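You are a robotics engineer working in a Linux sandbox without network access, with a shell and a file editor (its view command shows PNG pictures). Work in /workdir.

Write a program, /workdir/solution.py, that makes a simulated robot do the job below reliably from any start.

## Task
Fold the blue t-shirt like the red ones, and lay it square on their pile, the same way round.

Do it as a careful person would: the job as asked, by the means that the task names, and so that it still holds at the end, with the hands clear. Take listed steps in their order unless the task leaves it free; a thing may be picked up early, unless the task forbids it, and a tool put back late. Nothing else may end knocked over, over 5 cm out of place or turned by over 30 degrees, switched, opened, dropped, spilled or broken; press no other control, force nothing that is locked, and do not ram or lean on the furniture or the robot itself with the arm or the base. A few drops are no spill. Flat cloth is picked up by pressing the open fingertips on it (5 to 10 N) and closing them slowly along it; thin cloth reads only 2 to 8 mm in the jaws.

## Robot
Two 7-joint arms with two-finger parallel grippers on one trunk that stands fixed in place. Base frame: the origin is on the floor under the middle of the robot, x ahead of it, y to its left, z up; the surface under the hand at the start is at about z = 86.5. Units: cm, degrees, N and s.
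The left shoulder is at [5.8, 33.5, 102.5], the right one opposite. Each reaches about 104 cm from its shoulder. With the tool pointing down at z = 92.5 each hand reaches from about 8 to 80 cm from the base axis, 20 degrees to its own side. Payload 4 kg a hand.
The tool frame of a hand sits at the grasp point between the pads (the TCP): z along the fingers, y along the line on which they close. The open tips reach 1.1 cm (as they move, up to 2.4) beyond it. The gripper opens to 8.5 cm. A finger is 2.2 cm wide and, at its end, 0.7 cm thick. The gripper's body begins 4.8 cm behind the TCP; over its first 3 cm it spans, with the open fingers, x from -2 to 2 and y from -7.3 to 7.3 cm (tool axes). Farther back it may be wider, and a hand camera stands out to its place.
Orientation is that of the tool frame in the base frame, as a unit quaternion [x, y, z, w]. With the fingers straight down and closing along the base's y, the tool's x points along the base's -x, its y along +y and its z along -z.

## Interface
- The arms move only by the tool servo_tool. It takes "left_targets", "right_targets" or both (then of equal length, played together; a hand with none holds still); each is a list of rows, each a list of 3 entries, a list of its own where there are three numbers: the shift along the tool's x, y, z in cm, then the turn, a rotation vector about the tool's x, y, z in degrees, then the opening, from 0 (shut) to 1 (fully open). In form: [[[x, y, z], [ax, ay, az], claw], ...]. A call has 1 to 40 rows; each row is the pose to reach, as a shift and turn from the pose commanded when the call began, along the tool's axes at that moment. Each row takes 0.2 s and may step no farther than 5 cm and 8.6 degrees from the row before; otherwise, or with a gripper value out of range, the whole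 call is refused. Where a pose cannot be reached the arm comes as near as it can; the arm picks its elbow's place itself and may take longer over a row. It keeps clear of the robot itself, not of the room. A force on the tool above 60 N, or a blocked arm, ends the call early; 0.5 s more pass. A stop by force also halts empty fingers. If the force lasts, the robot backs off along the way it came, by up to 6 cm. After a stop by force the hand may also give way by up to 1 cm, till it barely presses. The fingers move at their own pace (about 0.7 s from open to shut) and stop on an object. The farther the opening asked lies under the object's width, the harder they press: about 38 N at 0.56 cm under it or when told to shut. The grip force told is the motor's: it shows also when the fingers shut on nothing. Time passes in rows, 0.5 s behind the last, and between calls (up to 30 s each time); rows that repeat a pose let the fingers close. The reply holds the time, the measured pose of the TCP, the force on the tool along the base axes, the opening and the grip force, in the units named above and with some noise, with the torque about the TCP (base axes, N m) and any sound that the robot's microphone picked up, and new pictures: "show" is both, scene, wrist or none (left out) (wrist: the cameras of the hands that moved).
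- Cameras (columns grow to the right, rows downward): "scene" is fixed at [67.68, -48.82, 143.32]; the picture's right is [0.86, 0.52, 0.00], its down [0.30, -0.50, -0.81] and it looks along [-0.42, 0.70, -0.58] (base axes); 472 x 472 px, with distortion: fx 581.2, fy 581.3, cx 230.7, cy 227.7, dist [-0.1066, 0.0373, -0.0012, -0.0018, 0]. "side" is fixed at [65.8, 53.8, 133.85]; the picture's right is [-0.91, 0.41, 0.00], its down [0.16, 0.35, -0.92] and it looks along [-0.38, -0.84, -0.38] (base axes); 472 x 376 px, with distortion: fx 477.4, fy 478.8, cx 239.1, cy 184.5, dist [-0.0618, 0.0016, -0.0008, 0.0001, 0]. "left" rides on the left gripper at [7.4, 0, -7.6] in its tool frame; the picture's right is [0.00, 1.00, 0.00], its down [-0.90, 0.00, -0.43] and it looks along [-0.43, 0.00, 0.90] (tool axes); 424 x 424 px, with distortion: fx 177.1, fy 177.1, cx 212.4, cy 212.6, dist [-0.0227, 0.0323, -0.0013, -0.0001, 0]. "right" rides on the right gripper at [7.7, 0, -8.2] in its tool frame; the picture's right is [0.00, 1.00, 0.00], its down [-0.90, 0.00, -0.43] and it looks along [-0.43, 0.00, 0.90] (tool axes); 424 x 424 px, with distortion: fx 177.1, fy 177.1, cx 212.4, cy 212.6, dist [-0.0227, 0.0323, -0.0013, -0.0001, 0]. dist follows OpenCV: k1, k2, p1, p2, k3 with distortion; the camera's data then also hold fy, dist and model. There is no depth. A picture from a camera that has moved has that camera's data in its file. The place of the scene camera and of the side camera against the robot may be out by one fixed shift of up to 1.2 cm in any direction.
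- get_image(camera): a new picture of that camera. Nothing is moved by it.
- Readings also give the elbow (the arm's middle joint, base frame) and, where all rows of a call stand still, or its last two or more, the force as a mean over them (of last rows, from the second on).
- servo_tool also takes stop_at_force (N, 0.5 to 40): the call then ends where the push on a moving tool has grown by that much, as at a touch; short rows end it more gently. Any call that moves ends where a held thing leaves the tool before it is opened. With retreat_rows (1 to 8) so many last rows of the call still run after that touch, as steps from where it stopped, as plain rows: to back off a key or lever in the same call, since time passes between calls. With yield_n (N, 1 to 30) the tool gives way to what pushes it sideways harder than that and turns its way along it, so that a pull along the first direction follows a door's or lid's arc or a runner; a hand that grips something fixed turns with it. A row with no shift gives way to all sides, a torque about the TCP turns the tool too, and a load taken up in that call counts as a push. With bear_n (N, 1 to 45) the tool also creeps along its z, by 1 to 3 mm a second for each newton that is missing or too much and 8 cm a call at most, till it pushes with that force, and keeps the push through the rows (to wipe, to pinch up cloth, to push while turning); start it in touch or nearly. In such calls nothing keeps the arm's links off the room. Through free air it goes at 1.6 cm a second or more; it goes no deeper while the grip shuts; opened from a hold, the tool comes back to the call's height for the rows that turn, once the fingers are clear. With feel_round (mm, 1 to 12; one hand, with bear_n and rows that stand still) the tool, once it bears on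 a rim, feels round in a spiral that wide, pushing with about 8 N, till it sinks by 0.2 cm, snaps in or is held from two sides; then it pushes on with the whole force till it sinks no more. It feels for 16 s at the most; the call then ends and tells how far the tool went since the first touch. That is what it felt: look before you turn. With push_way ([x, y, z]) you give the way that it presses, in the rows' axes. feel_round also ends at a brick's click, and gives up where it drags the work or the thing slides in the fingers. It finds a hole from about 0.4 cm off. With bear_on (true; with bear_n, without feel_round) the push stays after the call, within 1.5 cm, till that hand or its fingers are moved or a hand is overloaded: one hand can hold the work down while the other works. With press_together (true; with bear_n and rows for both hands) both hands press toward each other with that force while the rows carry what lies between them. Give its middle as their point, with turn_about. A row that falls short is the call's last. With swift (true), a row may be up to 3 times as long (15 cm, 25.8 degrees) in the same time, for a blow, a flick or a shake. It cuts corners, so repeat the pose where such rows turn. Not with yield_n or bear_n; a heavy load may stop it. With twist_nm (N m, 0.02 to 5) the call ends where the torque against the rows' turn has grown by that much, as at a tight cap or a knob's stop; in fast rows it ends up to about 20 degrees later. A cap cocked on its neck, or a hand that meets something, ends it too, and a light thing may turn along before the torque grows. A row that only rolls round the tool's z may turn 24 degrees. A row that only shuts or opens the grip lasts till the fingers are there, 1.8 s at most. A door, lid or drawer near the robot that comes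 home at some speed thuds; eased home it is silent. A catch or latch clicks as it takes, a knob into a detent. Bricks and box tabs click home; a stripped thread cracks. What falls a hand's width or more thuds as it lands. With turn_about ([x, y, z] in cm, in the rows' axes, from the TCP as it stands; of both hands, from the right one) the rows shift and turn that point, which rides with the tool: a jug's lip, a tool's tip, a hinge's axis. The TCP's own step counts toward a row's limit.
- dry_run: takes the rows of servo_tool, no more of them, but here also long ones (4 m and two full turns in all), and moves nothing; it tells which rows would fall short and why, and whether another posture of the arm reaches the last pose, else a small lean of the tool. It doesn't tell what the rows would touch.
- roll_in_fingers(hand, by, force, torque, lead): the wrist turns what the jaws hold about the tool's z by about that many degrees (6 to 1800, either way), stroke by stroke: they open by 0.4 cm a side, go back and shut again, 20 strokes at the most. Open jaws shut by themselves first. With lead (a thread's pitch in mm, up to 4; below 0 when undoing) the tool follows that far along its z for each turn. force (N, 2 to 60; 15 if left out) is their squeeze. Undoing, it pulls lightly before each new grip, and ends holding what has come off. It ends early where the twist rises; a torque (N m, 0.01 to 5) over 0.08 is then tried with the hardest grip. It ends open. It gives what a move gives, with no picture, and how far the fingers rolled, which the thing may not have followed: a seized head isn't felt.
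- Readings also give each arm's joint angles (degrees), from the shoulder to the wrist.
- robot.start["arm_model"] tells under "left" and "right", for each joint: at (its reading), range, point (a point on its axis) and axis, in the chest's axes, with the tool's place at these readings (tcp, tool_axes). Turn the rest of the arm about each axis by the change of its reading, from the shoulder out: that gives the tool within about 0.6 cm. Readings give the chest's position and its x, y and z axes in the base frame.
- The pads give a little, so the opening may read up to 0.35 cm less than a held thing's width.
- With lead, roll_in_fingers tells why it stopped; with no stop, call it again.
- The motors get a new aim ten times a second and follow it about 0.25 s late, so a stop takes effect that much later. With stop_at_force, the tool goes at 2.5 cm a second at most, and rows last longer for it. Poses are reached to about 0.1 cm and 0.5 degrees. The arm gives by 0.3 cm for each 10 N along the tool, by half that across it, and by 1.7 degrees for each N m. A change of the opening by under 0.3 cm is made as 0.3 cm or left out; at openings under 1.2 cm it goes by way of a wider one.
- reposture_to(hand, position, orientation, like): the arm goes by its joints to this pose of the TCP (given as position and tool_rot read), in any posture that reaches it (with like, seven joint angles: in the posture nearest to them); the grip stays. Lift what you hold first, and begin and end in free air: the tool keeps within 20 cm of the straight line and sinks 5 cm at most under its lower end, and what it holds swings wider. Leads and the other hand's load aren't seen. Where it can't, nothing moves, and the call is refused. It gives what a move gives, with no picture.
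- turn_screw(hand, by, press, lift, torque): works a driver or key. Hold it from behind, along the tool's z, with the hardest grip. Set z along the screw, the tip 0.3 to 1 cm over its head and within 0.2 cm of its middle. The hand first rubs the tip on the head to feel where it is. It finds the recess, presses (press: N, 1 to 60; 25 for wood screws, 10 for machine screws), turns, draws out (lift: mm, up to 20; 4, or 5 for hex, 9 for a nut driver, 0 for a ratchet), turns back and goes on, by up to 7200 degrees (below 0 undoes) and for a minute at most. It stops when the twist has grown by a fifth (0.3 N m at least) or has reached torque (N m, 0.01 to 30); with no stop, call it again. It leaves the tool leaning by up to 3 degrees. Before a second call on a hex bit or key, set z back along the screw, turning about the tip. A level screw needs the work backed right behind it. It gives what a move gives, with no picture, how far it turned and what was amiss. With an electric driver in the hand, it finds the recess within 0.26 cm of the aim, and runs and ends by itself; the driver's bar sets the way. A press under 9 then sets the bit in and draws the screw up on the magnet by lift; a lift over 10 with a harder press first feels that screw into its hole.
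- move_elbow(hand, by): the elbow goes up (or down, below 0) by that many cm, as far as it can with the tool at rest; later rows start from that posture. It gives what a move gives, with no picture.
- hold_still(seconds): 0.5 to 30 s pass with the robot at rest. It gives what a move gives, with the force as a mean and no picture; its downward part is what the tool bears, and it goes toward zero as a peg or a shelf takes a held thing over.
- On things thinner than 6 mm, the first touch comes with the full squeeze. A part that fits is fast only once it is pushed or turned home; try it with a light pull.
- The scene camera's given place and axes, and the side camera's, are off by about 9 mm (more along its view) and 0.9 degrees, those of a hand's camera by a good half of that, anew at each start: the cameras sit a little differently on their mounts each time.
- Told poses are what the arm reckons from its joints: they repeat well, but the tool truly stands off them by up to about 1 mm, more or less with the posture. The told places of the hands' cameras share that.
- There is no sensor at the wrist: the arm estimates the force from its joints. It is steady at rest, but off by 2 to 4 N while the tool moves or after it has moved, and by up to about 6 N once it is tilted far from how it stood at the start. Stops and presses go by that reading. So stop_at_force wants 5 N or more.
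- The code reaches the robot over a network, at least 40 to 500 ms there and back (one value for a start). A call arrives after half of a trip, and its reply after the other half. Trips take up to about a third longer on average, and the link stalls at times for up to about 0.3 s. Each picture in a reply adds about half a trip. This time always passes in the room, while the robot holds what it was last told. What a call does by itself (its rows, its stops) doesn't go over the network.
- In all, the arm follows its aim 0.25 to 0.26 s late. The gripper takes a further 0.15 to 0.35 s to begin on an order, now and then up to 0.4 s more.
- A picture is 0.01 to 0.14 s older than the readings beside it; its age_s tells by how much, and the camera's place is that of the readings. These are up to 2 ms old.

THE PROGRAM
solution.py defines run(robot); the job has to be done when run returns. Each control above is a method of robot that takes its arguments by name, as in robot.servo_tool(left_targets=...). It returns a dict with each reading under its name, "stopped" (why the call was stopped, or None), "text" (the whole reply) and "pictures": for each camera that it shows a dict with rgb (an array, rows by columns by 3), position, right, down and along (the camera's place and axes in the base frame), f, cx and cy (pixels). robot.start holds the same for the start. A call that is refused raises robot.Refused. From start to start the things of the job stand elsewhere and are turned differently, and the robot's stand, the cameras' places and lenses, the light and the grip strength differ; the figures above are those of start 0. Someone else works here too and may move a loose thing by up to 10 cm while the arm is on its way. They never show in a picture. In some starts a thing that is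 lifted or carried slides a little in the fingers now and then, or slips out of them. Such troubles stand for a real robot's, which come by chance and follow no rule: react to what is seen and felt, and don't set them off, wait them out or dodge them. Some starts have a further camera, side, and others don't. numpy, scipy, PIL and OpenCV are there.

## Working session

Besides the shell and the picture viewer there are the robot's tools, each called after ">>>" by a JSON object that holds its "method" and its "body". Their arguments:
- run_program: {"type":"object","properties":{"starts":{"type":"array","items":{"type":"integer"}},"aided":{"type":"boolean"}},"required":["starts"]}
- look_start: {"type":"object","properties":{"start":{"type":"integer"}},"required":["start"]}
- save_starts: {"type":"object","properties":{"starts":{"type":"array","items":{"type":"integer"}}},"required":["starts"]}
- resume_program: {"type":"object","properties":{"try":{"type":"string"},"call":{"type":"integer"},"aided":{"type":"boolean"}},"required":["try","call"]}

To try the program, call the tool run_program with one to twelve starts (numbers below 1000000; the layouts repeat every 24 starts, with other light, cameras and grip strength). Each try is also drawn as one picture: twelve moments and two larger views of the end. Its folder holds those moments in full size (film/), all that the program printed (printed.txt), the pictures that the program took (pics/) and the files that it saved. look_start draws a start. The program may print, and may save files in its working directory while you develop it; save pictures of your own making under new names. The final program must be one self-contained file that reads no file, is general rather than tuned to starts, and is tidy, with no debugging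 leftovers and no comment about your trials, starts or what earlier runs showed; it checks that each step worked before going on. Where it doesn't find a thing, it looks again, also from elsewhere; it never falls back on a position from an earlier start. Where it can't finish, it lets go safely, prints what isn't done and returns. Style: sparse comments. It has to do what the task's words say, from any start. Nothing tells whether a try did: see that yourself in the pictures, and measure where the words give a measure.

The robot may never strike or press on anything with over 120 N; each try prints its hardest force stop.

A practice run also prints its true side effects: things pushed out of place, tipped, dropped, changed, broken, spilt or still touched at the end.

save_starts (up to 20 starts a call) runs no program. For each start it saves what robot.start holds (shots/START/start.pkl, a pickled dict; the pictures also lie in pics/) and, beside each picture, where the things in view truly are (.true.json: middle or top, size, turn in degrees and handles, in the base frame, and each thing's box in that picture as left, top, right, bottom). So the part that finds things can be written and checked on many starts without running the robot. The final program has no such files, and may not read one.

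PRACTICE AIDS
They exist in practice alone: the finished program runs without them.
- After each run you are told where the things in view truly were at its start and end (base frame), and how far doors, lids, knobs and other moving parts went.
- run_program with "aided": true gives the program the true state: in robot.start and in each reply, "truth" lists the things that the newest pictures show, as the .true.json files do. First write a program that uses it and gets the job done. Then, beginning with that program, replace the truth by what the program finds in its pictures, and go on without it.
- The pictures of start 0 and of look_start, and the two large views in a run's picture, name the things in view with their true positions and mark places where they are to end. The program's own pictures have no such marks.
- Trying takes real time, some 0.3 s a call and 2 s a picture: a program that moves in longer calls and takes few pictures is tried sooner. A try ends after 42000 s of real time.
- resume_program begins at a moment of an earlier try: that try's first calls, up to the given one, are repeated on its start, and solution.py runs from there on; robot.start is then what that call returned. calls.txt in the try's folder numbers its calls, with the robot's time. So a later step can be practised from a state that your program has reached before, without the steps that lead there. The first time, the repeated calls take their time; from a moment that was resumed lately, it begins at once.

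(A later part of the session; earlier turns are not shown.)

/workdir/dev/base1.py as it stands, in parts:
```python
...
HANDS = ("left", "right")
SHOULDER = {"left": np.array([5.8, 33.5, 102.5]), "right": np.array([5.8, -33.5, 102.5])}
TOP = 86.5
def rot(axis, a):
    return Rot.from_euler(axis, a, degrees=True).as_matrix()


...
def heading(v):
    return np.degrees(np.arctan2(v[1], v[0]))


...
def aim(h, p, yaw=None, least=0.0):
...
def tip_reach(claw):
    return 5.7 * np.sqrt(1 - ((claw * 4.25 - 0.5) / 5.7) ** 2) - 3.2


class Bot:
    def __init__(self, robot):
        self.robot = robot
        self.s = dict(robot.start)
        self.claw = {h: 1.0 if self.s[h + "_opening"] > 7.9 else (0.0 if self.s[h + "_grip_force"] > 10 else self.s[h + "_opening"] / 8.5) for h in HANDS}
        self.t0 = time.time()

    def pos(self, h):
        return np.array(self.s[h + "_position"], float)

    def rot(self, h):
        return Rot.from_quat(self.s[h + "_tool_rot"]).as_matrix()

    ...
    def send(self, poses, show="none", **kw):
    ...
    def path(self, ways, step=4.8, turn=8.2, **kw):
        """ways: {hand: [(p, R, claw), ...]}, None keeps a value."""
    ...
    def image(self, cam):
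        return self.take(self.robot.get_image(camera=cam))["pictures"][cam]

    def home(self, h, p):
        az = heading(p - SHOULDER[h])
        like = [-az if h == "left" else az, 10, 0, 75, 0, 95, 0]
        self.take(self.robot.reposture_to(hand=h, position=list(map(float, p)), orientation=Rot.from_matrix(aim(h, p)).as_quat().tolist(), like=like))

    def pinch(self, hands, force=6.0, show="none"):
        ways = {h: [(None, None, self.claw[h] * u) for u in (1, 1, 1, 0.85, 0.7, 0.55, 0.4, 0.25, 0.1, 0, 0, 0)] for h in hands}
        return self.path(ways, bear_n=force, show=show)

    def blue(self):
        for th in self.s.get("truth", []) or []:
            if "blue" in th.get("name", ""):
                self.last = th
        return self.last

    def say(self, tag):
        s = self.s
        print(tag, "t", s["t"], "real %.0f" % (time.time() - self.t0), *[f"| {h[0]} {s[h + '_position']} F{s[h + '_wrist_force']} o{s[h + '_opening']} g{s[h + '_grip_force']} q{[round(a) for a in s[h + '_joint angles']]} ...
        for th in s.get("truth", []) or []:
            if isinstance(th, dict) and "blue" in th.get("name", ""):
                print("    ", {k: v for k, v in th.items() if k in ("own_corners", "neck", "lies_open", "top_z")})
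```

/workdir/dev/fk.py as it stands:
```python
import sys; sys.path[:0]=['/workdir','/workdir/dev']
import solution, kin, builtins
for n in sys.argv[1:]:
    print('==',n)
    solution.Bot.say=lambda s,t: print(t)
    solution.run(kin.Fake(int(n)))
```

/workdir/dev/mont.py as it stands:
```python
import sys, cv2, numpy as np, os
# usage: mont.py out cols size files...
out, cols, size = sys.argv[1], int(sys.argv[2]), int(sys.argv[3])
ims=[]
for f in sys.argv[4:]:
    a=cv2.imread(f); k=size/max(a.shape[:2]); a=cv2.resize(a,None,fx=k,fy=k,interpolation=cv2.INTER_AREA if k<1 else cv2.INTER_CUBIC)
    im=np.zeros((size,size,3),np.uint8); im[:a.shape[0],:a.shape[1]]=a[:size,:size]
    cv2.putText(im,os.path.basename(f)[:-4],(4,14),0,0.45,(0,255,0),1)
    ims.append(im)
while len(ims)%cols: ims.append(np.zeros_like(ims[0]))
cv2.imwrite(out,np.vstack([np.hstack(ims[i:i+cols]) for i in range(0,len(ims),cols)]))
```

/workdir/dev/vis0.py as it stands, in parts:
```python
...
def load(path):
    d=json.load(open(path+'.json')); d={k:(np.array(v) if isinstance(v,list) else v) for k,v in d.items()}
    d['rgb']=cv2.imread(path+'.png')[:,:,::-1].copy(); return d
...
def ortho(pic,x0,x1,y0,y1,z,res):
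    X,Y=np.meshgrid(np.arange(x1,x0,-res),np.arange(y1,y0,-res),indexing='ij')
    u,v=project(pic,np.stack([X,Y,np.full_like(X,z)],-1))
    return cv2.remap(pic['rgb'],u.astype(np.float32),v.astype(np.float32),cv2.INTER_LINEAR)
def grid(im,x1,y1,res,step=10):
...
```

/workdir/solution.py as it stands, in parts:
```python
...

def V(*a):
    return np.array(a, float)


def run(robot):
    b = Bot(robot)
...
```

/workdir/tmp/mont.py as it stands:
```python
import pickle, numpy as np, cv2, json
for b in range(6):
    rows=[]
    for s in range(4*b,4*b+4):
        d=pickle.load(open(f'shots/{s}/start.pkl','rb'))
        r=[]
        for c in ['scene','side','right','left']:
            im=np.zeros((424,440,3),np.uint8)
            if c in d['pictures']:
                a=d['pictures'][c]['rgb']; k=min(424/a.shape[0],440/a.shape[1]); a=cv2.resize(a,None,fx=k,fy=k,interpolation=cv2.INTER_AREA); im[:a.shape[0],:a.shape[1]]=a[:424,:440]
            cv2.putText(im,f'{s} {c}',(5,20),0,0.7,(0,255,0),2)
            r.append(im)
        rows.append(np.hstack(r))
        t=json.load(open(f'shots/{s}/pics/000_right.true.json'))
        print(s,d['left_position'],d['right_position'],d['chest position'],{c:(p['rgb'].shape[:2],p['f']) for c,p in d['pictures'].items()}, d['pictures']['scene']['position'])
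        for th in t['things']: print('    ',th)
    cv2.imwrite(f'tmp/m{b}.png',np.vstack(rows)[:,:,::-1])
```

>>> {"method": "run_program", "body": {"starts": [3,9,8,23], "aided": true}}

```text
start 3: the program ran to its end; ended at 68 s after 13 calls; force stops 0; side effects: none; picture: runs/005_start3/film.png
truly, at the start (base frame, cm): small blue t-shirt middle [48.2, 3.1, 90.0], its own corners (two of the hem, then the upper outer ends) [[52.4, 5.0, 86.8], [48.3, 4.4, 86.6], [41.5, 8.4, 86.6], [53.4, -6.0, 86.6]], the middle of its top edge [43.6, 0.0, 87.1], 21% lying open
truly, at the end (base frame, cm): small blue t-shirt middle [39.5, -4.9, 87.7], its own corners (two of the hem, then the upper outer ends) [[58.9, -6.6, 86.7], [39.8, 14.5, 86.7], [36.7, 12.8, 87.1], [34.0, -30.1, 86.7]], the middle of its top edge [44.3, -9.1, 86.7], 49% lying open; folded red t-shirt middle [45.2, -53.9, 89.6], turned -89.0 degrees
truly, parts that move: top left linen drawer slides from 0 (shut) to 328 (open) mm: 0 at the start, 0 to 0 on the way, 0 at the end; upper left linen drawer slides from 0 (shut) to 328 (open) mm: 0 at the start, 0 to 0 on the way, 0 at the end
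 106] | r [48.4, -16.08, 148.73] F[3.7, 0.2, 0.5] o0.35 g29.1 q[19, -7, -1, 58, -3, 70, 2]
     {'top_z': 150.0, 'own_corners': [[49.3, -18.4, 117.7], [55.4, -12.2, 102.3], [49.8, -16.8, 104.3], [50.2, -15.3, 146.9]], 'lies_open': 0.13, 'neck': [53.8, -16.5, 126.0]}
around t 44.2 real 774 | l [49.64, -16.7, 105.32] F[2.5, -1.4, -1.8] o8.51 g0.1 q[37, 31, 9, 109, -115, 52, 139] | r [48.36, -16.05, 148.7] F[4.2, 0.5, 0.0] o0.35 g28.6 q[19, -7, -1, 58, -3, 70, 2]
     {'top_z': 150.0, 'own_corners': [[49.5, -19.7, 117.8], [57.4, -16.3, 102.5], [50.5, -19.4, 104.4], [50.1, -15.3, 146.9]], 'lies_open': 0.12, 'neck': [54.2, -17.3, 126.1]}
shut t 48.2 real 851 | l [49.66, -16.69, 105.33] F[2.5, -1.4, -1.9] o0.29 g28.5 q[37, 31, 9, 109, -115, 52, 139] | r [48.37, -16.06, 148.7] F[4.0, 0.6, -0.1] o0.35 g29.0 q[19, -7, -1, 58, -3, 70, 2]
     {'top_z': 150.0, 'own_corners': [[50.3, -21.2, 118.0], [54.3, -18.5, 102.7], [51.6, -21.3, 104.6], [50.2, -15.3, 146.9]], 'lies_open': 0.1, 'neck': [54.5, -17.5, 126.2]}
length 42.39375415886484
stretched t 53.0 real 962 | l [48.05, 13.1, 136.08] F[1.2, -1.6, -2.1] o0.29 g28.6 q[-4, -5, -24, 69, -5, 71, -22] | r [47.98, -29.2, 136.06] F[2.7, 0.6, -0.1] o0.35 g28.6 q[11, -11, 4, 74, 2, 72, -7]
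     {'top_z': 138.8, 'own_corners': [[52.6, -5.8, 112.9], [51.2, 12.0, 130.1], [50.3, 12.3, 132.3], [49.4, -29.0, 133.8]], 'lies_open': 0.24, 'neck': [52.2, -8.3, 124.1]}
laid t 61.5 real 1097 | l [47.99, 6.96, 121.89] F[0.6, -0.9, 1.3] o8.51 g0.0 q[20, 26, -25, 43, 12, 107, -38] | r [48.06, -23.07, 121.92] F[1.6, 0.4, 0.3] o8.51 g0.0 q[17, 17, 7, 54, -2, 107, -11]
     {'top_z': 91.2, 'own_corners': [[58.9, -6.6, 86.7], [39.8, 14.5, 86.7], [36.7, 12.8, 87.1], [34.0, -30.1, 86.7]], 'lies_open': 0.49, 'neck': [44.3, -9.1, 86.7]}
rest t 64.8 real 1106 | l [47.98, 6.96, 121.9] F[0.7, -1.0, 1.2] o8.51 g0.1 q[20, 26, -25, 43, 12, 107, -38] | r [48.06, -23.07, 121.92] F[1.7, 0.5, 0.3] o8.51 g0.1 q[17, 17, 7, 54, -2, 107, -11]
     {'top_z': 91.2, 'own_corners': [[58.9, -6.6, 86.7], [39.8, 14.5, 86.7], [36.7, 12.8, 87.1], [34.0, -30.1, 86.7]], 'lies_open': 0.49, 'neck': [44.3, -9.1, 86.7]}
rest t 67.7 real 1113 | l [47.98, 6.96, 121.9] F[0.6, -0.9, 1.2] o8.51 g0.0 q[20, 26, -25, 43, 12, 107, -38] | r [48.06, -23.07, 121.92] F[1.6, 0.5, 0.3] o8.51 g0.0 q[17, 17, 7, 54, -2, 107, -11]
     {'top_z': 91.2, 'own_corners': [[58.9, -6.6, 86.7], [39.8, 14.5, 86.7], [36.7, 12.8, 87.1], [34.0, -30.1, 86.7]], 'lies_open': 0.49, 'neck': [44.3, -9.1, 86.7]}

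start 9: the program ran to its end; ended at 58 s after 11 calls; force stops 0; side effects: none; picture: runs/005_start9/film.png
truly, at the start (base frame, cm): small blue t-shirt middle [51.3, -3.5, 90.0], its own corners (two of the hem, then the upper outer ends) [[55.8, -2.2, 86.8], [51.7, -2.2, 86.6], [45.7, 3.0, 86.6], [54.8, -13.3, 86.6]], the middle of its top edge [46.3, -5.7, 87.1], 21% lying open
truly, at the end (base frame, cm): small blue t-shirt middle [46.7, -11.1, 87.5], its own corners (two of the hem, then the upper outer ends) [[60.0, -10.7, 87.9], [38.5, 10.5, 86.6], [54.9, 2.8, 86.6], [37.7, -34.8, 86.8]], the middle of its top edge [54.4, -20.6, 86.7], 48% lying open
truly, parts that move: top left linen drawer slides from 0 (shut) to 328 (open) mm: 0 at the start, 0 to 0 on the way, 0 at the end; upper left linen drawer slides from 0 (shut) to 328 (open) mm: 0 at the start, 0 to 0 on the way, 0 at the end
75, 82, 102] | r [51.95, -19.86, 148.77] F[-0.2, 0.1, 0.8] o0.51 g2.5 q[16, -5, 1, 56, -1, 69, 1]
     {'top_z': 150.0, 'own_corners': [[51.1, -20.7, 117.6], [58.2, -16.6, 102.4], [50.5, -17.2, 104.3], [53.7, -19.4, 146.9]], 'lies_open': 0.14, 'neck': [56.0, -20.8, 125.9]}
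around t 35.3 real 626 | l [58.03, -16.7, 103.55] F[-3.5, 1.8, 0.8] o8.51 g0.1 q[31, 40, 9, 95, -108, 54, 132] | r [51.91, -19.86, 148.78] F[-1.0, -1.1, 1.5] o0.51 g2.2 q[16, -5, 1, 56, -1, 69, 1]
     {'top_z': 150.0, 'own_corners': [[51.2, -20.5, 117.7], [59.0, -18.3, 102.4], [51.1, -19.3, 104.3], [53.7, -19.4, 146.9]], 'lies_open': 0.13, 'neck': [56.1, -21.1, 126.0]}
shut t 39.5 real 722 | l [57.91, -16.77, 103.46] F[-2.7, 1.2, 1.1] o0.24 g24.1 q[31, 40, 9, 95, -109, 54, 132] | r [51.91, -19.86, 148.78] F[-1.0, -1.2, 1.6] o0.51 g2.7 q[16, -5, 1, 56, -1, 69, 1]
     {'top_z': 150.0, 'own_corners': [[51.2, -20.8, 117.8], [58.9, -19.9, 101.6], [51.1, -19.6, 104.3], [53.7, -19.4, 146.9]], 'lies_open': 0.14, 'neck': [56.1, -21.4, 126.1]}
length 44.81976102076484
stretched t 44.0 real 831 | l [52.17, 10.34, 136.01] F[-0.4, 1.5, -3.3] o0.24 g23.9 q[32, 2, 6, 63, -1, 71, -25] | r [51.84, -34.4, 135.96] F[-1.2, 1.0, 1.6] o0.51 g2.7 q[8, -6, 9, 71, 1, 71, 1]
     {'top_z': 138.3, 'own_corners': [[56.0, -9.4, 114.3], [54.1, 9.2, 133.0], [51.3, 3.3, 110.9], [53.2, -34.5, 133.7]], 'lies_open': 0.18, 'neck': [53.5, -21.7, 115.3]}
laid t 52.4 real 966 | l [52.02, 2.86, 122.05] F[-0.4, 1.8, -1.7] o8.51 g0.1 q[36, 28, 7, 38, -4, 102, -31] | r [51.97, -27.03, 121.96] F[-1.1, 0.3, 0.3] o8.51 g0.0 q[12, 22, 10, 46, -4, 109, -5]
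     {'top_z': 89.8, 'own_corners': [[60.0, -10.7, 87.9], [38.5, 10.5, 86.6], [54.9, 2.8, 86.6], [37.7, -34.8, 86.8]], 'lies_open': 0.48, 'neck': [54.4, -20.6, 86.7]}
rest t 55.5 real 973 | l [52.02, 2.85, 122.02] F[-0.4, 1.9, -2.1] o8.51 g0.0 q[36, 28, 7, 38, -4, 102, -31] | r [51.96, -27.03, 121.96] F[-1.1, 0.4, 0.2] o8.51 g0.1 q[12, 22, 10, 46, -4, 110, -5]
     {'top_z': 89.8, 'own_corners': [[60.0, -10.7, 87.9], [38.5, 10.5, 86.6], [54.9, 2.8, 86.6], [37.7, -34.8, 86.8]], 'lies_open': 0.48, 'neck': [54.4, -20.6, 86.7]}
rest t 58.2 real 979 | l [52.02, 2.86, 122.02] F[-0.4, 1.7, -2.0] o8.51 g0.0 q[36, 28, 7, 38, -4, 102, -31] | r [51.96, -27.03, 121.96] F[-1.1, 0.4, 0.3] o8.51 g0.0 q[12, 22, 10, 46, -4, 110, -5]
     {'top_z': 89.8, 'own_corners': [[60.0, -10.7, 87.9], [38.5, 10.5, 86.6], [54.9, 2.8, 86.6], [37.7, -34.8, 86.8]], 'lies_open': 0.48, 'neck': [54.4, -20.6, 86.7]}

start 8: the program ran to its end; ended at 43 s after 6 calls; force stops 0; side effects: none; picture: runs/005_start8/film.png
truly, at the start (base frame, cm): small blue t-shirt middle [56.5, 1.7, 90.0], its own corners (two of the hem, then the upper outer ends) [[61.1, 2.3, 86.8], [57.0, 2.9, 86.6], [51.8, 8.8, 86.6], [58.7, -8.5, 86.6]], the middle of its top edge [51.2, 0.1, 87.1], 20% lying open; top left linen drawer middle [56.8, -7.5, 69.2], slid to 0.0 (shut 0.0, open 32.8)
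truly, at the end (base frame, cm): small blue t-shirt middle [61.4, -10.5, 88.0], its own corners (two of the hem, then the upper outer ends) [[63.2, -10.7, 86.6], [67.2, 10.6, 87.7], [57.8, 4.3, 86.6], [61.5, -34.4, 87.5]], the middle of its top edge [62.0, -12.9, 86.7], 44% lying open; folded red t-shirt middle [54.9, -53.4, 89.6], turned -90.0 degrees
truly, parts that move: top left linen drawer slides from 0 (shut) to 328 (open) mm: 0 at the start, 0 to 0 on the way, 0 at the end; upper left linen drawer slides from 0 (shut) to 328 (open) mm: 0 at the start, 0 to 0 on the way, 0 at the end
variant C 14:00:45
home t 16.8 real 68 | l [41.99, 21.98, 117.99] F[-0.4, 0.3, -0.8] o8.53 g0.1 q[19, 9, 2, 72, 0, 99, 1] | r [42.02, -22.08, 117.99] F[0.7, 0.4, 0.4] o8.53 g0.0 q[15, 9, -2, 72, 0, 99, 1]
     {'top_z': 98.3, 'own_corners': [[61.1, 2.3, 86.8], [57.0, 2.9, 86.6], [51.8, 8.8, 86.6], [58.7, -8.5, 86.6]], 'lies_open': 0.2, 'neck': [51.2, 0.1, 87.1]}
at t 19.6 real 104 | l [41.99, 21.97, 117.98] F[0.1, 0.3, -0.5] o8.53 g0.1 q[19, 9, 2, 72, 0, 99, 1] | r [58.29, -7.03, 89.04] F[0.4, -0.2, 1.3] o4.73 g0.0 q[25, 45, -2, 69, 2, 67, -15]
     {'top_z': 95.2, 'own_corners': [[61.2, 2.4, 86.8], [57.0, 2.9, 86.6], [51.8, 8.8, 86.6], [58.8, -8.4, 86.6]], 'lies_open': 0.21, 'neck': [51.2, 0.0, 87.1]}
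pinched t 29.4 real 451 | l [41.97, 21.98, 117.99] F[0.1, 0.3, -0.5] o8.53 g0.2 q[19, 9, 2, 72, 0, 99, 1] | r [58.3, -6.88, 89.17] F[2.0, 1.2, 6.8] o0.51 g3.3 q[25, 45, -2, 69, 1, 67, -15]
     {'top_z': 94.7, 'own_corners': [[61.3, 2.3, 86.8], [57.0, 2.9, 86.6], [51.8, 8.8, 86.6], [58.1, -7.0, 86.6]], 'lies_open': 0.21, 'neck': [51.4, -0.2, 87.3]}
lifted t 33.2 real 569 | l [51.08, 12.16, 126.98] F[-2.2, -0.4, 0.5] o8.53 g0.1 q[7, 12, 24, 91, -77, 91, 104] | r [56.29, -15.94, 148.61] F[-2.1, -0.9, -2.2] o0.31 g26.6 q[17, 3, -1, 48, -1, 70, 1]
     {'top_z': 150.1, 'own_corners': [[57.4, -18.0, 117.5], [61.7, -12.5, 102.5], [53.5, -12.1, 104.8], [58.3, -15.3, 147.1]], 'lies_open': 0.14, 'neck': [58.5, -16.6, 125.9]}
laid t 42.3 real 735 | l [55.99, 6.88, 122.09] F[0.3, -0.3, -1.2] o8.53 g0.2 q[27, 29, 0, 38, 0, 100, -28] | r [56.0, -22.94, 121.94] F[0.2, -0.3, -1.5] o8.53 g0.0 q[11, 27, 0, 40, 0, 108, -11]
     {'top_z': 91.9, 'own_corners': [[63.2, -10.7, 86.6], [67.2, 10.6, 87.7], [57.8, 4.3, 86.6], [61.5, -34.4, 87.5]], 'lies_open': 0.44, 'neck': [62.0, -12.9, 86.7]}

start 23: the program ran to its end; ended at 62 s after 13 calls; force stops 0; side effects: none; picture: runs/005_start23/film.png
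truly, at the start (base frame, cm): small blue t-shirt middle [52.6, 17.4, 90.0], its own corners (two of the hem, then the upper outer ends) [[57.0, 16.1, 86.8], [53.5, 18.3, 86.6], [51.2, 25.8, 86.6], [50.3, 7.2, 86.6]], the middle of its top edge [47.1, 18.2, 87.1], 20% lying open
truly, at the end (base frame, cm): small blue t-shirt middle [73.9, 5.4, 87.8], its own corners (two of the hem, then the upper outer ends) [[56.9, 4.6, 86.7], [74.1, 22.3, 87.4], [76.6, 21.6, 88.1], [76.6, -20.4, 87.5]], the middle of its top edge [68.2, 2.2, 87.1], 39% lying open; folded red t-shirt middle [54.5, -44.0, 89.6], turned -89.0 degrees
truly, parts that move: top left linen drawer slides from 0 (shut) to 328 (open) mm: 0 at the start, 0 to 0 on the way, 0 at the end; upper left linen drawer slides from 0 (shut) to 328 (open) mm: 0 at the start, 0 to 0 on the way, 0 at the end
, 86, -72, 100, 106] | r [56.66, -5.88, 148.27] F[-0.3, -1.7, -1.3] o0.36 g16.1 q[27, 8, 0, 43, -2, 69, 1]
     {'top_z': 149.6, 'own_corners': [[57.1, -7.8, 117.1], [62.8, -2.8, 101.8], [57.1, -6.6, 103.7], [58.3, -5.1, 146.5]], 'lies_open': 0.13, 'neck': [62.1, -6.5, 125.5]}
around t 40.9 real 731 | l [56.82, -6.66, 104.64] F[1.1, 0.8, -0.1] o8.53 g0.0 q[12, 34, -4, 103, -98, 55, 135] | r [56.56, -5.89, 148.25] F[-1.1, -0.5, -1.8] o0.36 g16.3 q[27, 8, 0, 44, -1, 68, 1]
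     {'top_z': 149.6, 'own_corners': [[58.2, -9.4, 117.2], [64.5, -6.3, 102.0], [58.2, -8.9, 103.9], [58.2, -5.1, 146.5]], 'lies_open': 0.12, 'neck': [63.0, -6.6, 125.7]}
shut t 44.7 real 822 | l [56.9, -6.68, 104.72] F[1.6, 0.9, -0.1] o0.27 g44.9 q[12, 34, -4, 103, -98, 55, 135] | r [56.55, -5.88, 148.26] F[-1.2, -0.5, -1.9] o0.36 g16.5 q[27, 8, 0, 44, -1, 68, 1]
     {'top_z': 149.6, 'own_corners': [[58.3, -11.2, 117.5], [61.1, -9.4, 102.3], [57.7, -10.6, 103.8], [58.2, -5.1, 146.5]], 'lies_open': 0.1, 'neck': [63.0, -7.2, 125.7]}
length 42.54875543571824
stretched t 48.9 real 934 | l [56.05, 23.42, 135.9] F[0.5, 0.3, -0.8] o0.27 g44.1 q[-9, 2, -20, 64, 0, 70, -11] | r [55.98, -19.27, 135.96] F[-0.3, -0.4, -0.9] o0.36 g16.3 q[20, 2, 6, 63, -1, 70, -15]
     {'top_z': 140.5, 'own_corners': [[60.8, 4.8, 113.5], [59.2, 21.5, 130.6], [58.5, 22.2, 133.4], [57.2, -18.8, 133.7]], 'lies_open': 0.26, 'neck': [60.0, 2.3, 124.8]}
laid t 56.9 real 1066 | l [56.09, 16.85, 121.93] F[0.5, 1.1, -0.1] o8.53 g0.0 q[11, 28, -17, 38, 9, 106, -22] | r [56.05, -12.92, 121.93] F[1.5, -0.5, -2.5] o8.53 g0.0 q[24, 28, 7, 38, -4, 104, -20]
     {'top_z': 91.8, 'own_corners': [[56.9, 4.6, 86.7], [74.1, 22.3, 87.4], [76.6, 21.6, 88.1], [76.6, -20.4, 87.5]], 'lies_open': 0.39, 'neck': [68.2, 2.2, 87.1]}
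rest t 59.7 real 1072 | l [56.08, 16.85, 121.95] F[0.6, 1.2, -0.1] o8.53 g0.1 q[11, 28, -17, 38, 9, 106, -22] | r [56.05, -12.93, 121.94] F[1.5, -0.5, -2.4] o8.53 g0.0 q[24, 28, 7, 38, -4, 104, -20]
     {'top_z': 91.8, 'own_corners': [[56.9, 4.6, 86.7], [74.1, 22.3, 87.4], [76.6, 21.6, 88.1], [76.6, -20.4, 87.5]], 'lies_open': 0.39, 'neck': [68.2, 2.2, 87.1]}
rest t 62.4 real 1079 | l [56.08, 16.85, 121.95] F[0.6, 1.2, -0.1] o8.53 g0.1 q[11, 28, -17, 38, 9, 106, -22] | r [56.05, -12.93, 121.94] F[1.6, -0.5, -2.5] o8.53 g0.0 q[24, 28, 7, 38, -4, 104, -20]
     {'top_z': 91.8, 'own_corners': [[56.9, 4.6, 86.7], [74.1, 22.3, 87.4], [76.6, 21.6, 88.1], [76.6, -20.4, 87.5]], 'lies_open': 0.39, 'neck': [68.2, 2.2, 87.1]}
```

```bash
cd /workdir; ls runs
```

```text
003_start1
004_start1
005_start23
005_start3
005_start8
005_start9
```

```bash
cd /workdir; ls runs/005_start3/pics | grep png | tr '\n' ' '; echo; ls runs/005_start9/pics | grep png | tr '\n' ' '; echo;  cat runs/005_start3/calls.txt | tr '\n' ';'; grep -v top_z runs/005_start3/printed.txt | cut -c1-30,100-190 | head -8; p=runs/005_start3/pics; python3 dev/mont.py tmp/a.png 4 424 $(ls $p/*.png | grep -v 000_ | head -16)
```

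```text
000_left.png 000_right.png 000_scene.png 000_side.png 005_right.png 006_right.png 008_left.png 008_right.png 008_scene.png 009_left.png 009_right.png 010_left.png 010_right.png 012_left.png 013_left.png 015_left.png 015_right.png 015_scene.png 016_left.png 016_right.png 016_scene.png 
000_left.png 000_right.png 000_scene.png 000_side.png 005_right.png 006_right.png 008_left.png 008_right.png 008_scene.png 009_left.png 010_left.png 012_left.png 012_right.png 012_scene.png 013_left.png 013_right.png 013_scene.png 
1 8.5 s reposture_to;2 16.8 s reposture_to;3 19.6 s servo_tool;4 28.6 s servo_tool;5 33.3 s servo_tool;6 36.6 s servo_tool;7 40.5 s servo_tool;8 44.2 s servo_tool;9 48.2 s servo_tool;10 53.0 s servo_tool;11 61.5 s servo_tool;12 64.8 s hold_still;13 67.7 s hold_still;variant A 14:00:45
home t 16.8 real 74 | l [42.0,2] | r [42.0, -21.98, 118.0] F[1.4, 0.6, 1.4] o8.51 g0.0 q[19, 9, 3, 72, -1, 99, 2]
at t 19.6 real 112 | l [42.0, ] | r [52.73, -4.91, 89.04] F[1.7, -0.3, 0.6] o4.72 g0.1 q[28, 40, -4, 78, 4, 62, -4]
pinched t 28.6 real 413 | l [499, 2] | r [52.77, -4.77, 89.2] F[1.6, 0.8, 5.6] o0.51 g3.9 q[29, 40, -5, 78, 4, 62, -4]
lifted t 33.3 real 543 | l [423, 88, 106] | r [48.43, -16.0, 148.51] F[2.5, -0.4, -1.2] o0.35 g28.6 q[20, -7, -1, 58, -2,
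twist t 36.6 real 625 | l [42., 88, 106] | r [48.43, -15.97, 148.5] F[5.0, 0.1, 0.2] o0.35 g28.8 q[10, -7, -7, 58, -5, 69
twist back t 40.5 real 708 | l, -73, 88, 106] | r [48.4, -16.08, 148.73] F[3.7, 0.2, 0.5] o0.35 g29.1 q[19, -7, -1, 58, -
around t 44.2 real 774 | l [49115, 52, 139] | r [48.36, -16.05, 148.7] F[4.2, 0.5, 0.0] o0.35 g28.6 q[19, -7, -1, 58, -3,
```

View /workdir/tmp/a.png

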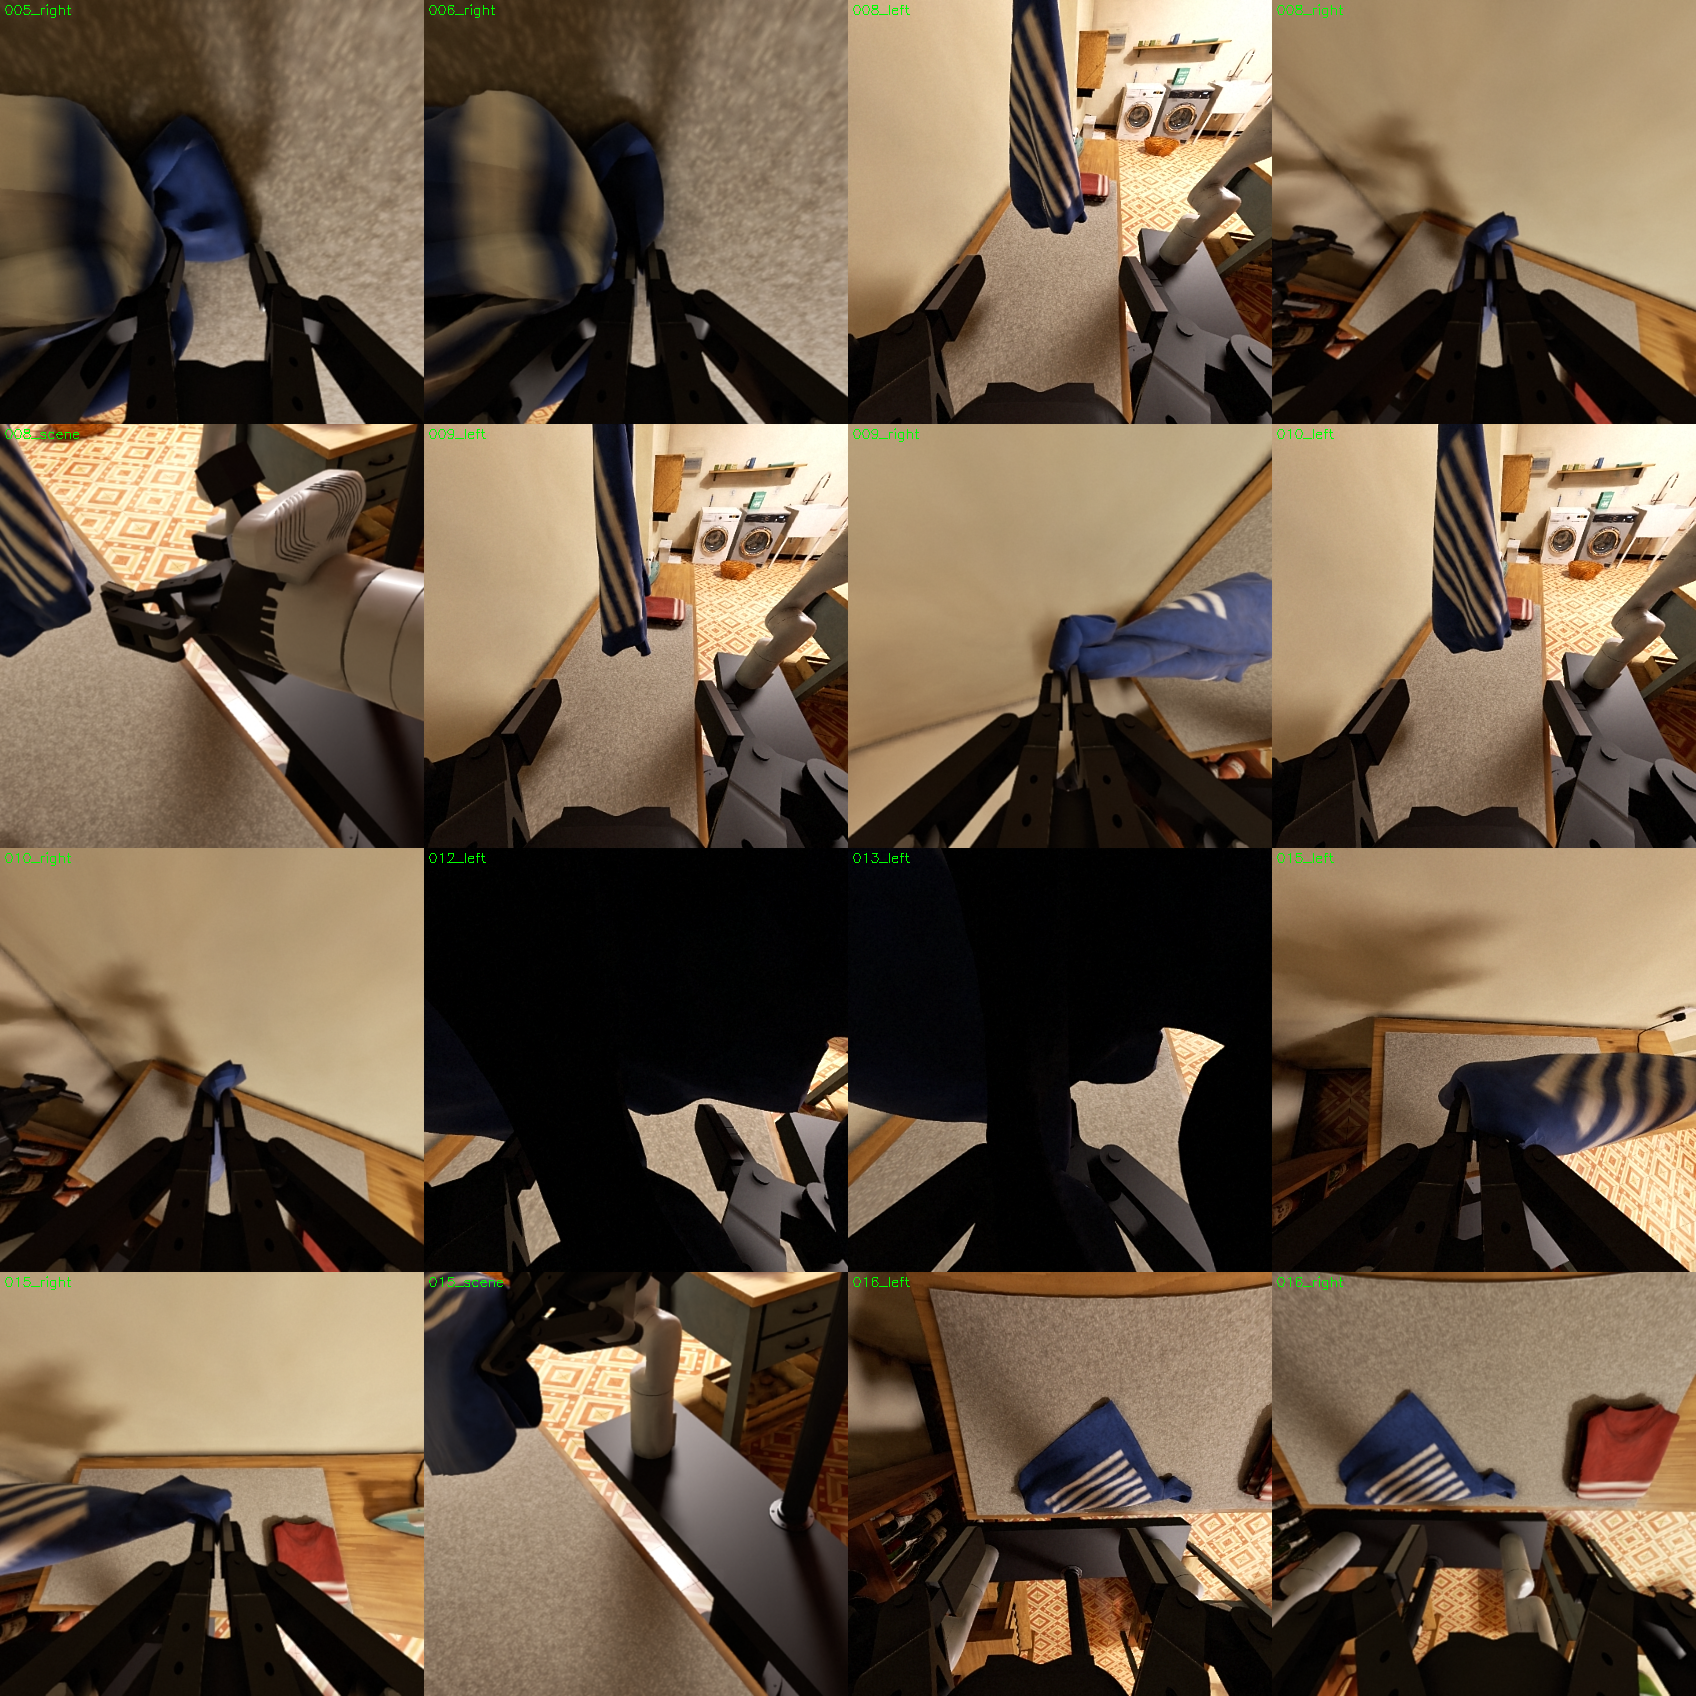

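```bash
cd /workdir; cat > tmp/o.py <<'E'
import sys,glob,re,ast; sys.path.insert(0,'dev')
from vis0 import *
rows=[]
for s,mx,my in ((3,50,-8),(9,52,-12),(8,61,-10),(23,66,2)):
    f=sorted(glob.glob(f'runs/005_start{s}/pics/*_left.png'))[-1][:-4]
    T=ast.literal_eval([l for l in open(f'runs/005_start{s}/printed.txt') if 'top_z' in l][-1].strip())
    res=0.14
    im=grid(ortho(load(f),mx-22,mx+22,my-32,my+32,87,res),mx+22,my+32,res)
    for n,p in zip(['H0','H1','S2','S3','N'],T['own_corners']+[T['neck']]):
        c=(int((my+32-p[1])/res),int((mx+22-p[0])/res)); cv2.circle(im,c,3,(255,255,0),1); cv2.putText(im,n,(c[0]+4,c[1]),0,0.4,(255,255,0),1)
    rows.append(im[:310,:450])
cv2.imwrite('tmp/a.png',np.vstack([np.hstack(rows[:2]),np.hstack(rows[2:])])[:,:,::-1])
E
python3 tmp/o.py
```

```text
(no output)
```

View /workdir/tmp/a.png

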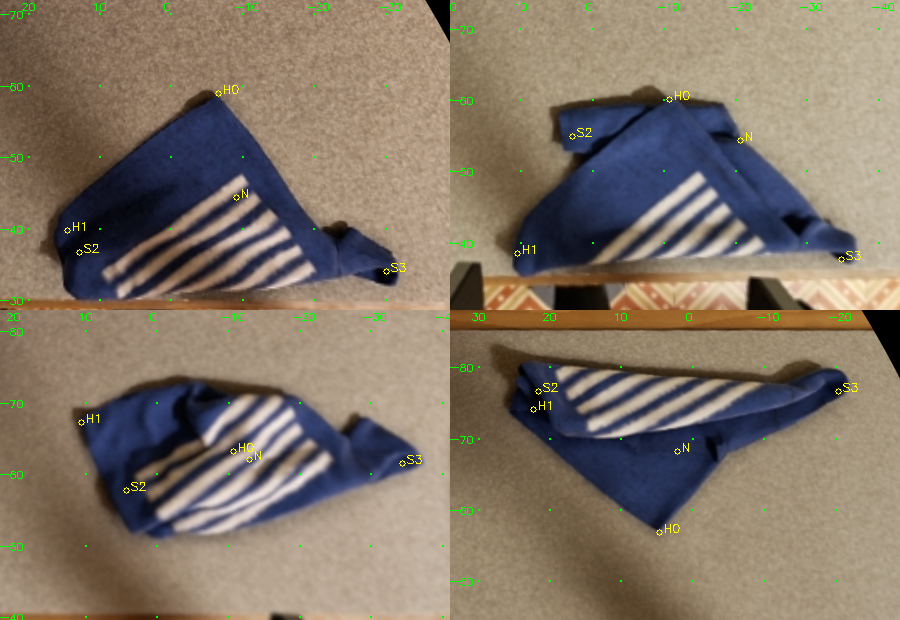

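```bash
cd /workdir/dev && python3 - <<'E'
s=open('base1.py').read()
s=s.replace('''        ways = {h: [(None, None, self.claw[h] * u) for u in (1, 1, 1, 0.85, 0.7, 0.55, 0.4, 0.25, 0.1, 0, 0, 0)] for h in hands}
        return self.path(ways, bear_n=force, show=show)
''','''        poses = {}
        for h in hands:
            p, R = self.pos(h), self.rot(h)
            poses[h] = [(p + R[:, 0] * 0.06 * (i % 2), R, self.claw[h] * u) for i, u in enumerate((1, 1, 0.75, 0.5, 0.25, 0, 0, 0))]
        return self.send(poses, bear_n=force, show=show)

    def grab(self, grips, claw=0.5):
        """grips: {hand: (xy, closing heading)}"""
        ways, yaws = {}, {}
        for h, (xy, close) in grips.items():
            g = np.array([xy[0], xy[1], TOP + tip_reach(claw) + 0.35])
            az = heading(g - SHOULDER[h])
            yaws[h] = az + (close + 90 - az + 90) % 180 - 90
            R = aim(h, g, yaws[h])
            ways[h] = [(g + [0, 0, 9], R, claw), (g + [0, 0, 1.5], R, claw), (g, R, claw)]
        self.path(ways)
        self.say("at")
        self.pinch(grips)
        self.say("pinched")
        return yaws

    def view(self, mx, my, gap=15, z=122):
        ways = {}
        for h, s in (("left", 1), ("right", -1)):
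            p = np.array([mx - 4, my + s * gap, z])
            up = self.pos(h)
            up[2] = max(up[2], 100)
            ways[h] = [(up, None, None), (p, aim(h, p, 0, 20), 1)]
        self.path(ways, show="wrist")
        self.say("view")
''')
s=s.replace('''        print(tag, "t"''','''        log = open("log.txt", "a")
        print(tag, "t"''').replace('for h in HANDS], flush=True)','for h in HANDS], file=log)').replace('''"lies_open", "top_z")})''','''"lies_open", "top_z")}, file=log)\n        log.close()''')
s=s.replace('self.s[h + "_grip_force"] > 10 else','self.s[h + "_opening"] < 1.2 else')
s+='''

def V(*a):
    return np.array(a, float)
'''
open('base1.py','w').write(s)
E
cat > e3.py <<'E'

def lay(b, y0, half, xs, zs, yaws, first):
    ways = {}
    for h, s in (("left", 1), ("right", -1)):
        p = b.pos(h) + [0, 0, first]
        ways[h] = [(p, aim(h, p, yaws[h][0]), 0)]
        for x, z in zip(xs, zs):
            p = V(x, y0 + s * half, z)
            ways[h].append((p, aim(h, p, yaws[h][1]), 0))
    return ways


def run(robot):
    b = Bot(robot)
    mx, my = 57, -12
    if "truth" not in robot.start or not robot.start["truth"]:
        b.image("left")
    K = np.array(b.blue()["own_corners"])
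    if robot.__class__.__name__ == "Fake":
        b.home("left", V(52, 3, 122)); b.home("right", V(52, -27, 122))
        K = np.array([[60.0, -10.7, 87.9], [38.5, 10.5, 86.6], [54.9, 2.8, 86.6], [37.7, -34.8, 86.8]])
    y = b.grab({"left": (V(56.5, 2.8), 90), "right": (K[3, :2] + [0.5, 1.0], 90)})
    w = lay(b, my, 20.3, [44, 36], [118, 127], {h: (y[h], 0) for h in y}, 10)
    b.path(w, show="both")
    b.say("hang")
    ways = {}
    for h, s in (("left", 1), ("right", -1)):
        ways[h] = []
        for x, z in ((45, 118), (68, 93), (73, 89.6)):
            p = V(x, my + s * 20.3, z)
            ways[h].append((p, aim(h, p, 0), 0))
        ways[h] += [(None, None, 0.45), (p + [0, s * 1.5, 4], None, 0.45)]
    b.path(ways)
    b.say("laid")
    b.view(mx, my)
    K = np.array(b.blue()["own_corners"])
    if robot.__class__.__name__ == "Fake":
        K = np.array([[40, my - 15, 87], [40, my + 15, 87]])
    a, c = (K[0], K[1]) if K[0, 1] > K[1, 1] else (K[1], K[0])
    half = np.linalg.norm(a - c) / 2 - 1.3
    y = b.grab({"left": (a[:2] + [1.5, -1.2], 90), "right": (c[:2] + [1.5, 1.2], 90)})
    w = lay(b, my, half, [60, 76], [120, 134], {h: (y[h], 0) for h in y}, 4)
    b.path(w, show="both")
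    b.say("hang2")
    ways = {}
    for h, s in (("left", 1), ("right", -1)):
        ways[h] = []
        for x, z in ((70, 125), (42, 93), (38, 89.6)):
            p = V(x, my + s * half, z)
            ways[h].append((p, aim(h, p, 0), 0))
        ways[h] += [(None, None, 0.45), (p + [0, s * 1.5, 4], None, 0.45)]
    b.path(ways)
    b.say("laid")
    b.view(mx, my)
    b.view(mx + 3, my, 12, 112)
    b.path({"left": [(None, None, 0)] * 3})
    b.say("empty")
    b.path({"left": [(None, None, 1)] * 3})
E
cat base1.py e3.py > ../solution.py; python3 fk.py 9
```

```text
== 9
   reposture left 0.0 [ 33.  28.   1.  39.  -1. 102.   1.]
   reposture right 0.0 [  8.  22.   1.  46.  -0. 110.   1.]
   [1] t10.7 n9 gap 32 l err 0.0 q[34, 45, 7, 68, -5, 68, -27] elb[31, 17, 132] r err 0.0 q[1, 15, 3, 122, -1, 43, 3] elb[17, -33, 143]
at
   [2] t13.2 n8 gap 41 l err 0.0 q[34, 45, 7, 68, -5, 68, -27] elb[31, 17, 132] r err 0.0 q[1, 15, 3, 122, -1, 43, 3] elb[17, -33, 143]
pinched
   [3] t16.3 n11 gap 40 l err 0.0 q[43, 8, 5, 56, -1, 108, -38] elb[11, 29, 144] r err 0.0 q[4, -2, 3, 67, 0, 109, -1] elb[4, -34, 144]
hang
   [4] t20.2 n15 gap 41 l err 0.0 q[21, 57, 9, 36, -8, 80, -16] elb[39, 21, 126] r err 0.0 q[0, 58, 4, 33, -4, 89, 2] elb[42, -33, 125]
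laid
   [5] t22.9 n9 gap 31 l err 0.0 q[37, 21, 8, 52, -4, 87, -30] elb[18, 24, 142] r err 0.0 q[9, 8, 2, 69, -1, 83, -7] elb[12, -33, 144]
view
   [6] t25.6 n9 gap 28 l err 0.0 q[45, 31, 5, 95, -3, 54, -38] elb[22, 18, 138] r err 0.0 q[11, 19, 0, 115, 0, 45, -11] elb[20, -31, 142]
at
   [7] t28.1 n8 gap 28 l err 0.0 q[45, 31, 5, 95, -3, 54, -38] elb[22, 18, 138] r err 0.0 q[11, 19, 0, 115, 0, 45, -11] elb[20, -31, 142]
pinched
   [8] t31.8 n14 gap 28 l err 0.0 q[27, 30, 8, 38, -7, 54, -21] elb[25, 24, 139] r err 0.0 q[7, 26, 2, 39, -2, 65, -5] elb[24, -32, 140]
hang2
   [9] t35.9 n16 gap 27 l err 0.0 q[47, 24, 6, 98, -3, 59, -40] elb[18, 21, 141] r err 0.0 q[10, 11, 0, 117, 0, 52, -10] elb[14, -32, 144]
laid
   [10] t38.4 n8 gap 30 l err 0.0 q[37, 21, 9, 52, -5, 87, -30] elb[18, 24, 142] r err 0.0 q[9, 8, 2, 69, -1, 83, -7] elb[12, -33, 144]
view
   [11] t40.1 n4 gap 26 l err 0.0 q[38, 25, 9, 64, -5, 71, -30] elb[20, 22, 140] r err 0.0 q[11, 12, 1, 82, -1, 65, -10] elb[15, -32, 144]
view
   [12] t41.6 n3 gap 26 l err 0.0 q[38, 25, 9, 64, -5, 71, -30] elb[20, 22, 140]
empty
   [13] t43.1 n3 gap 26 l err 0.0 q[38, 25, 9, 64, -5, 71, -30] elb[20, 22, 140]
```

>>> {"method": "resume_program", "body": {"try": "runs/005_start9", "call": 11, "aided": true}}

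```text
start 9: the program ran to its end; ended at 114 s after 13 calls; force stops 0; side effects: none; picture: runs/006_start9/film.png
truly, at the start (base frame, cm): small blue t-shirt middle [51.3, -3.5, 90.0], its own corners (two of the hem, then the upper outer ends) [[55.8, -2.2, 86.8], [51.7, -2.2, 86.6], [45.7, 3.0, 86.6], [54.8, -13.3, 86.6]], the middle of its top edge [46.3, -5.7, 87.1], 21% lying open
truly, at the end (base frame, cm): small blue t-shirt middle [45.9, -19.9, 88.0], its own corners (two of the hem, then the upper outer ends) [[40.8, -21.2, 89.1], [39.1, -1.5, 89.2], [47.8, -17.6, 89.1], [68.4, -29.9, 87.6]], the middle of its top edge [48.2, -17.0, 88.2], 30% lying open; folded red t-shirt middle [50.6, -58.3, 89.6], turned -88.0 degrees; folded red t-shirt middle [51.6, -57.9, 87.5], turned -91.0 degrees; top left linen drawer middle [51.8, -12.5, 69.2], slid to 0.0 (shut 0.0, open 32.8)
truly, parts that move: top left linen drawer slides from 0 (shut) to 328 (open) mm: 0 at the start, 0 to 0 on the way, 0 at the end; upper left linen drawer slides from 0 (shut) to 328 (open) mm: 0 at the start, 0 to 0 on the way, 0 at the end
```

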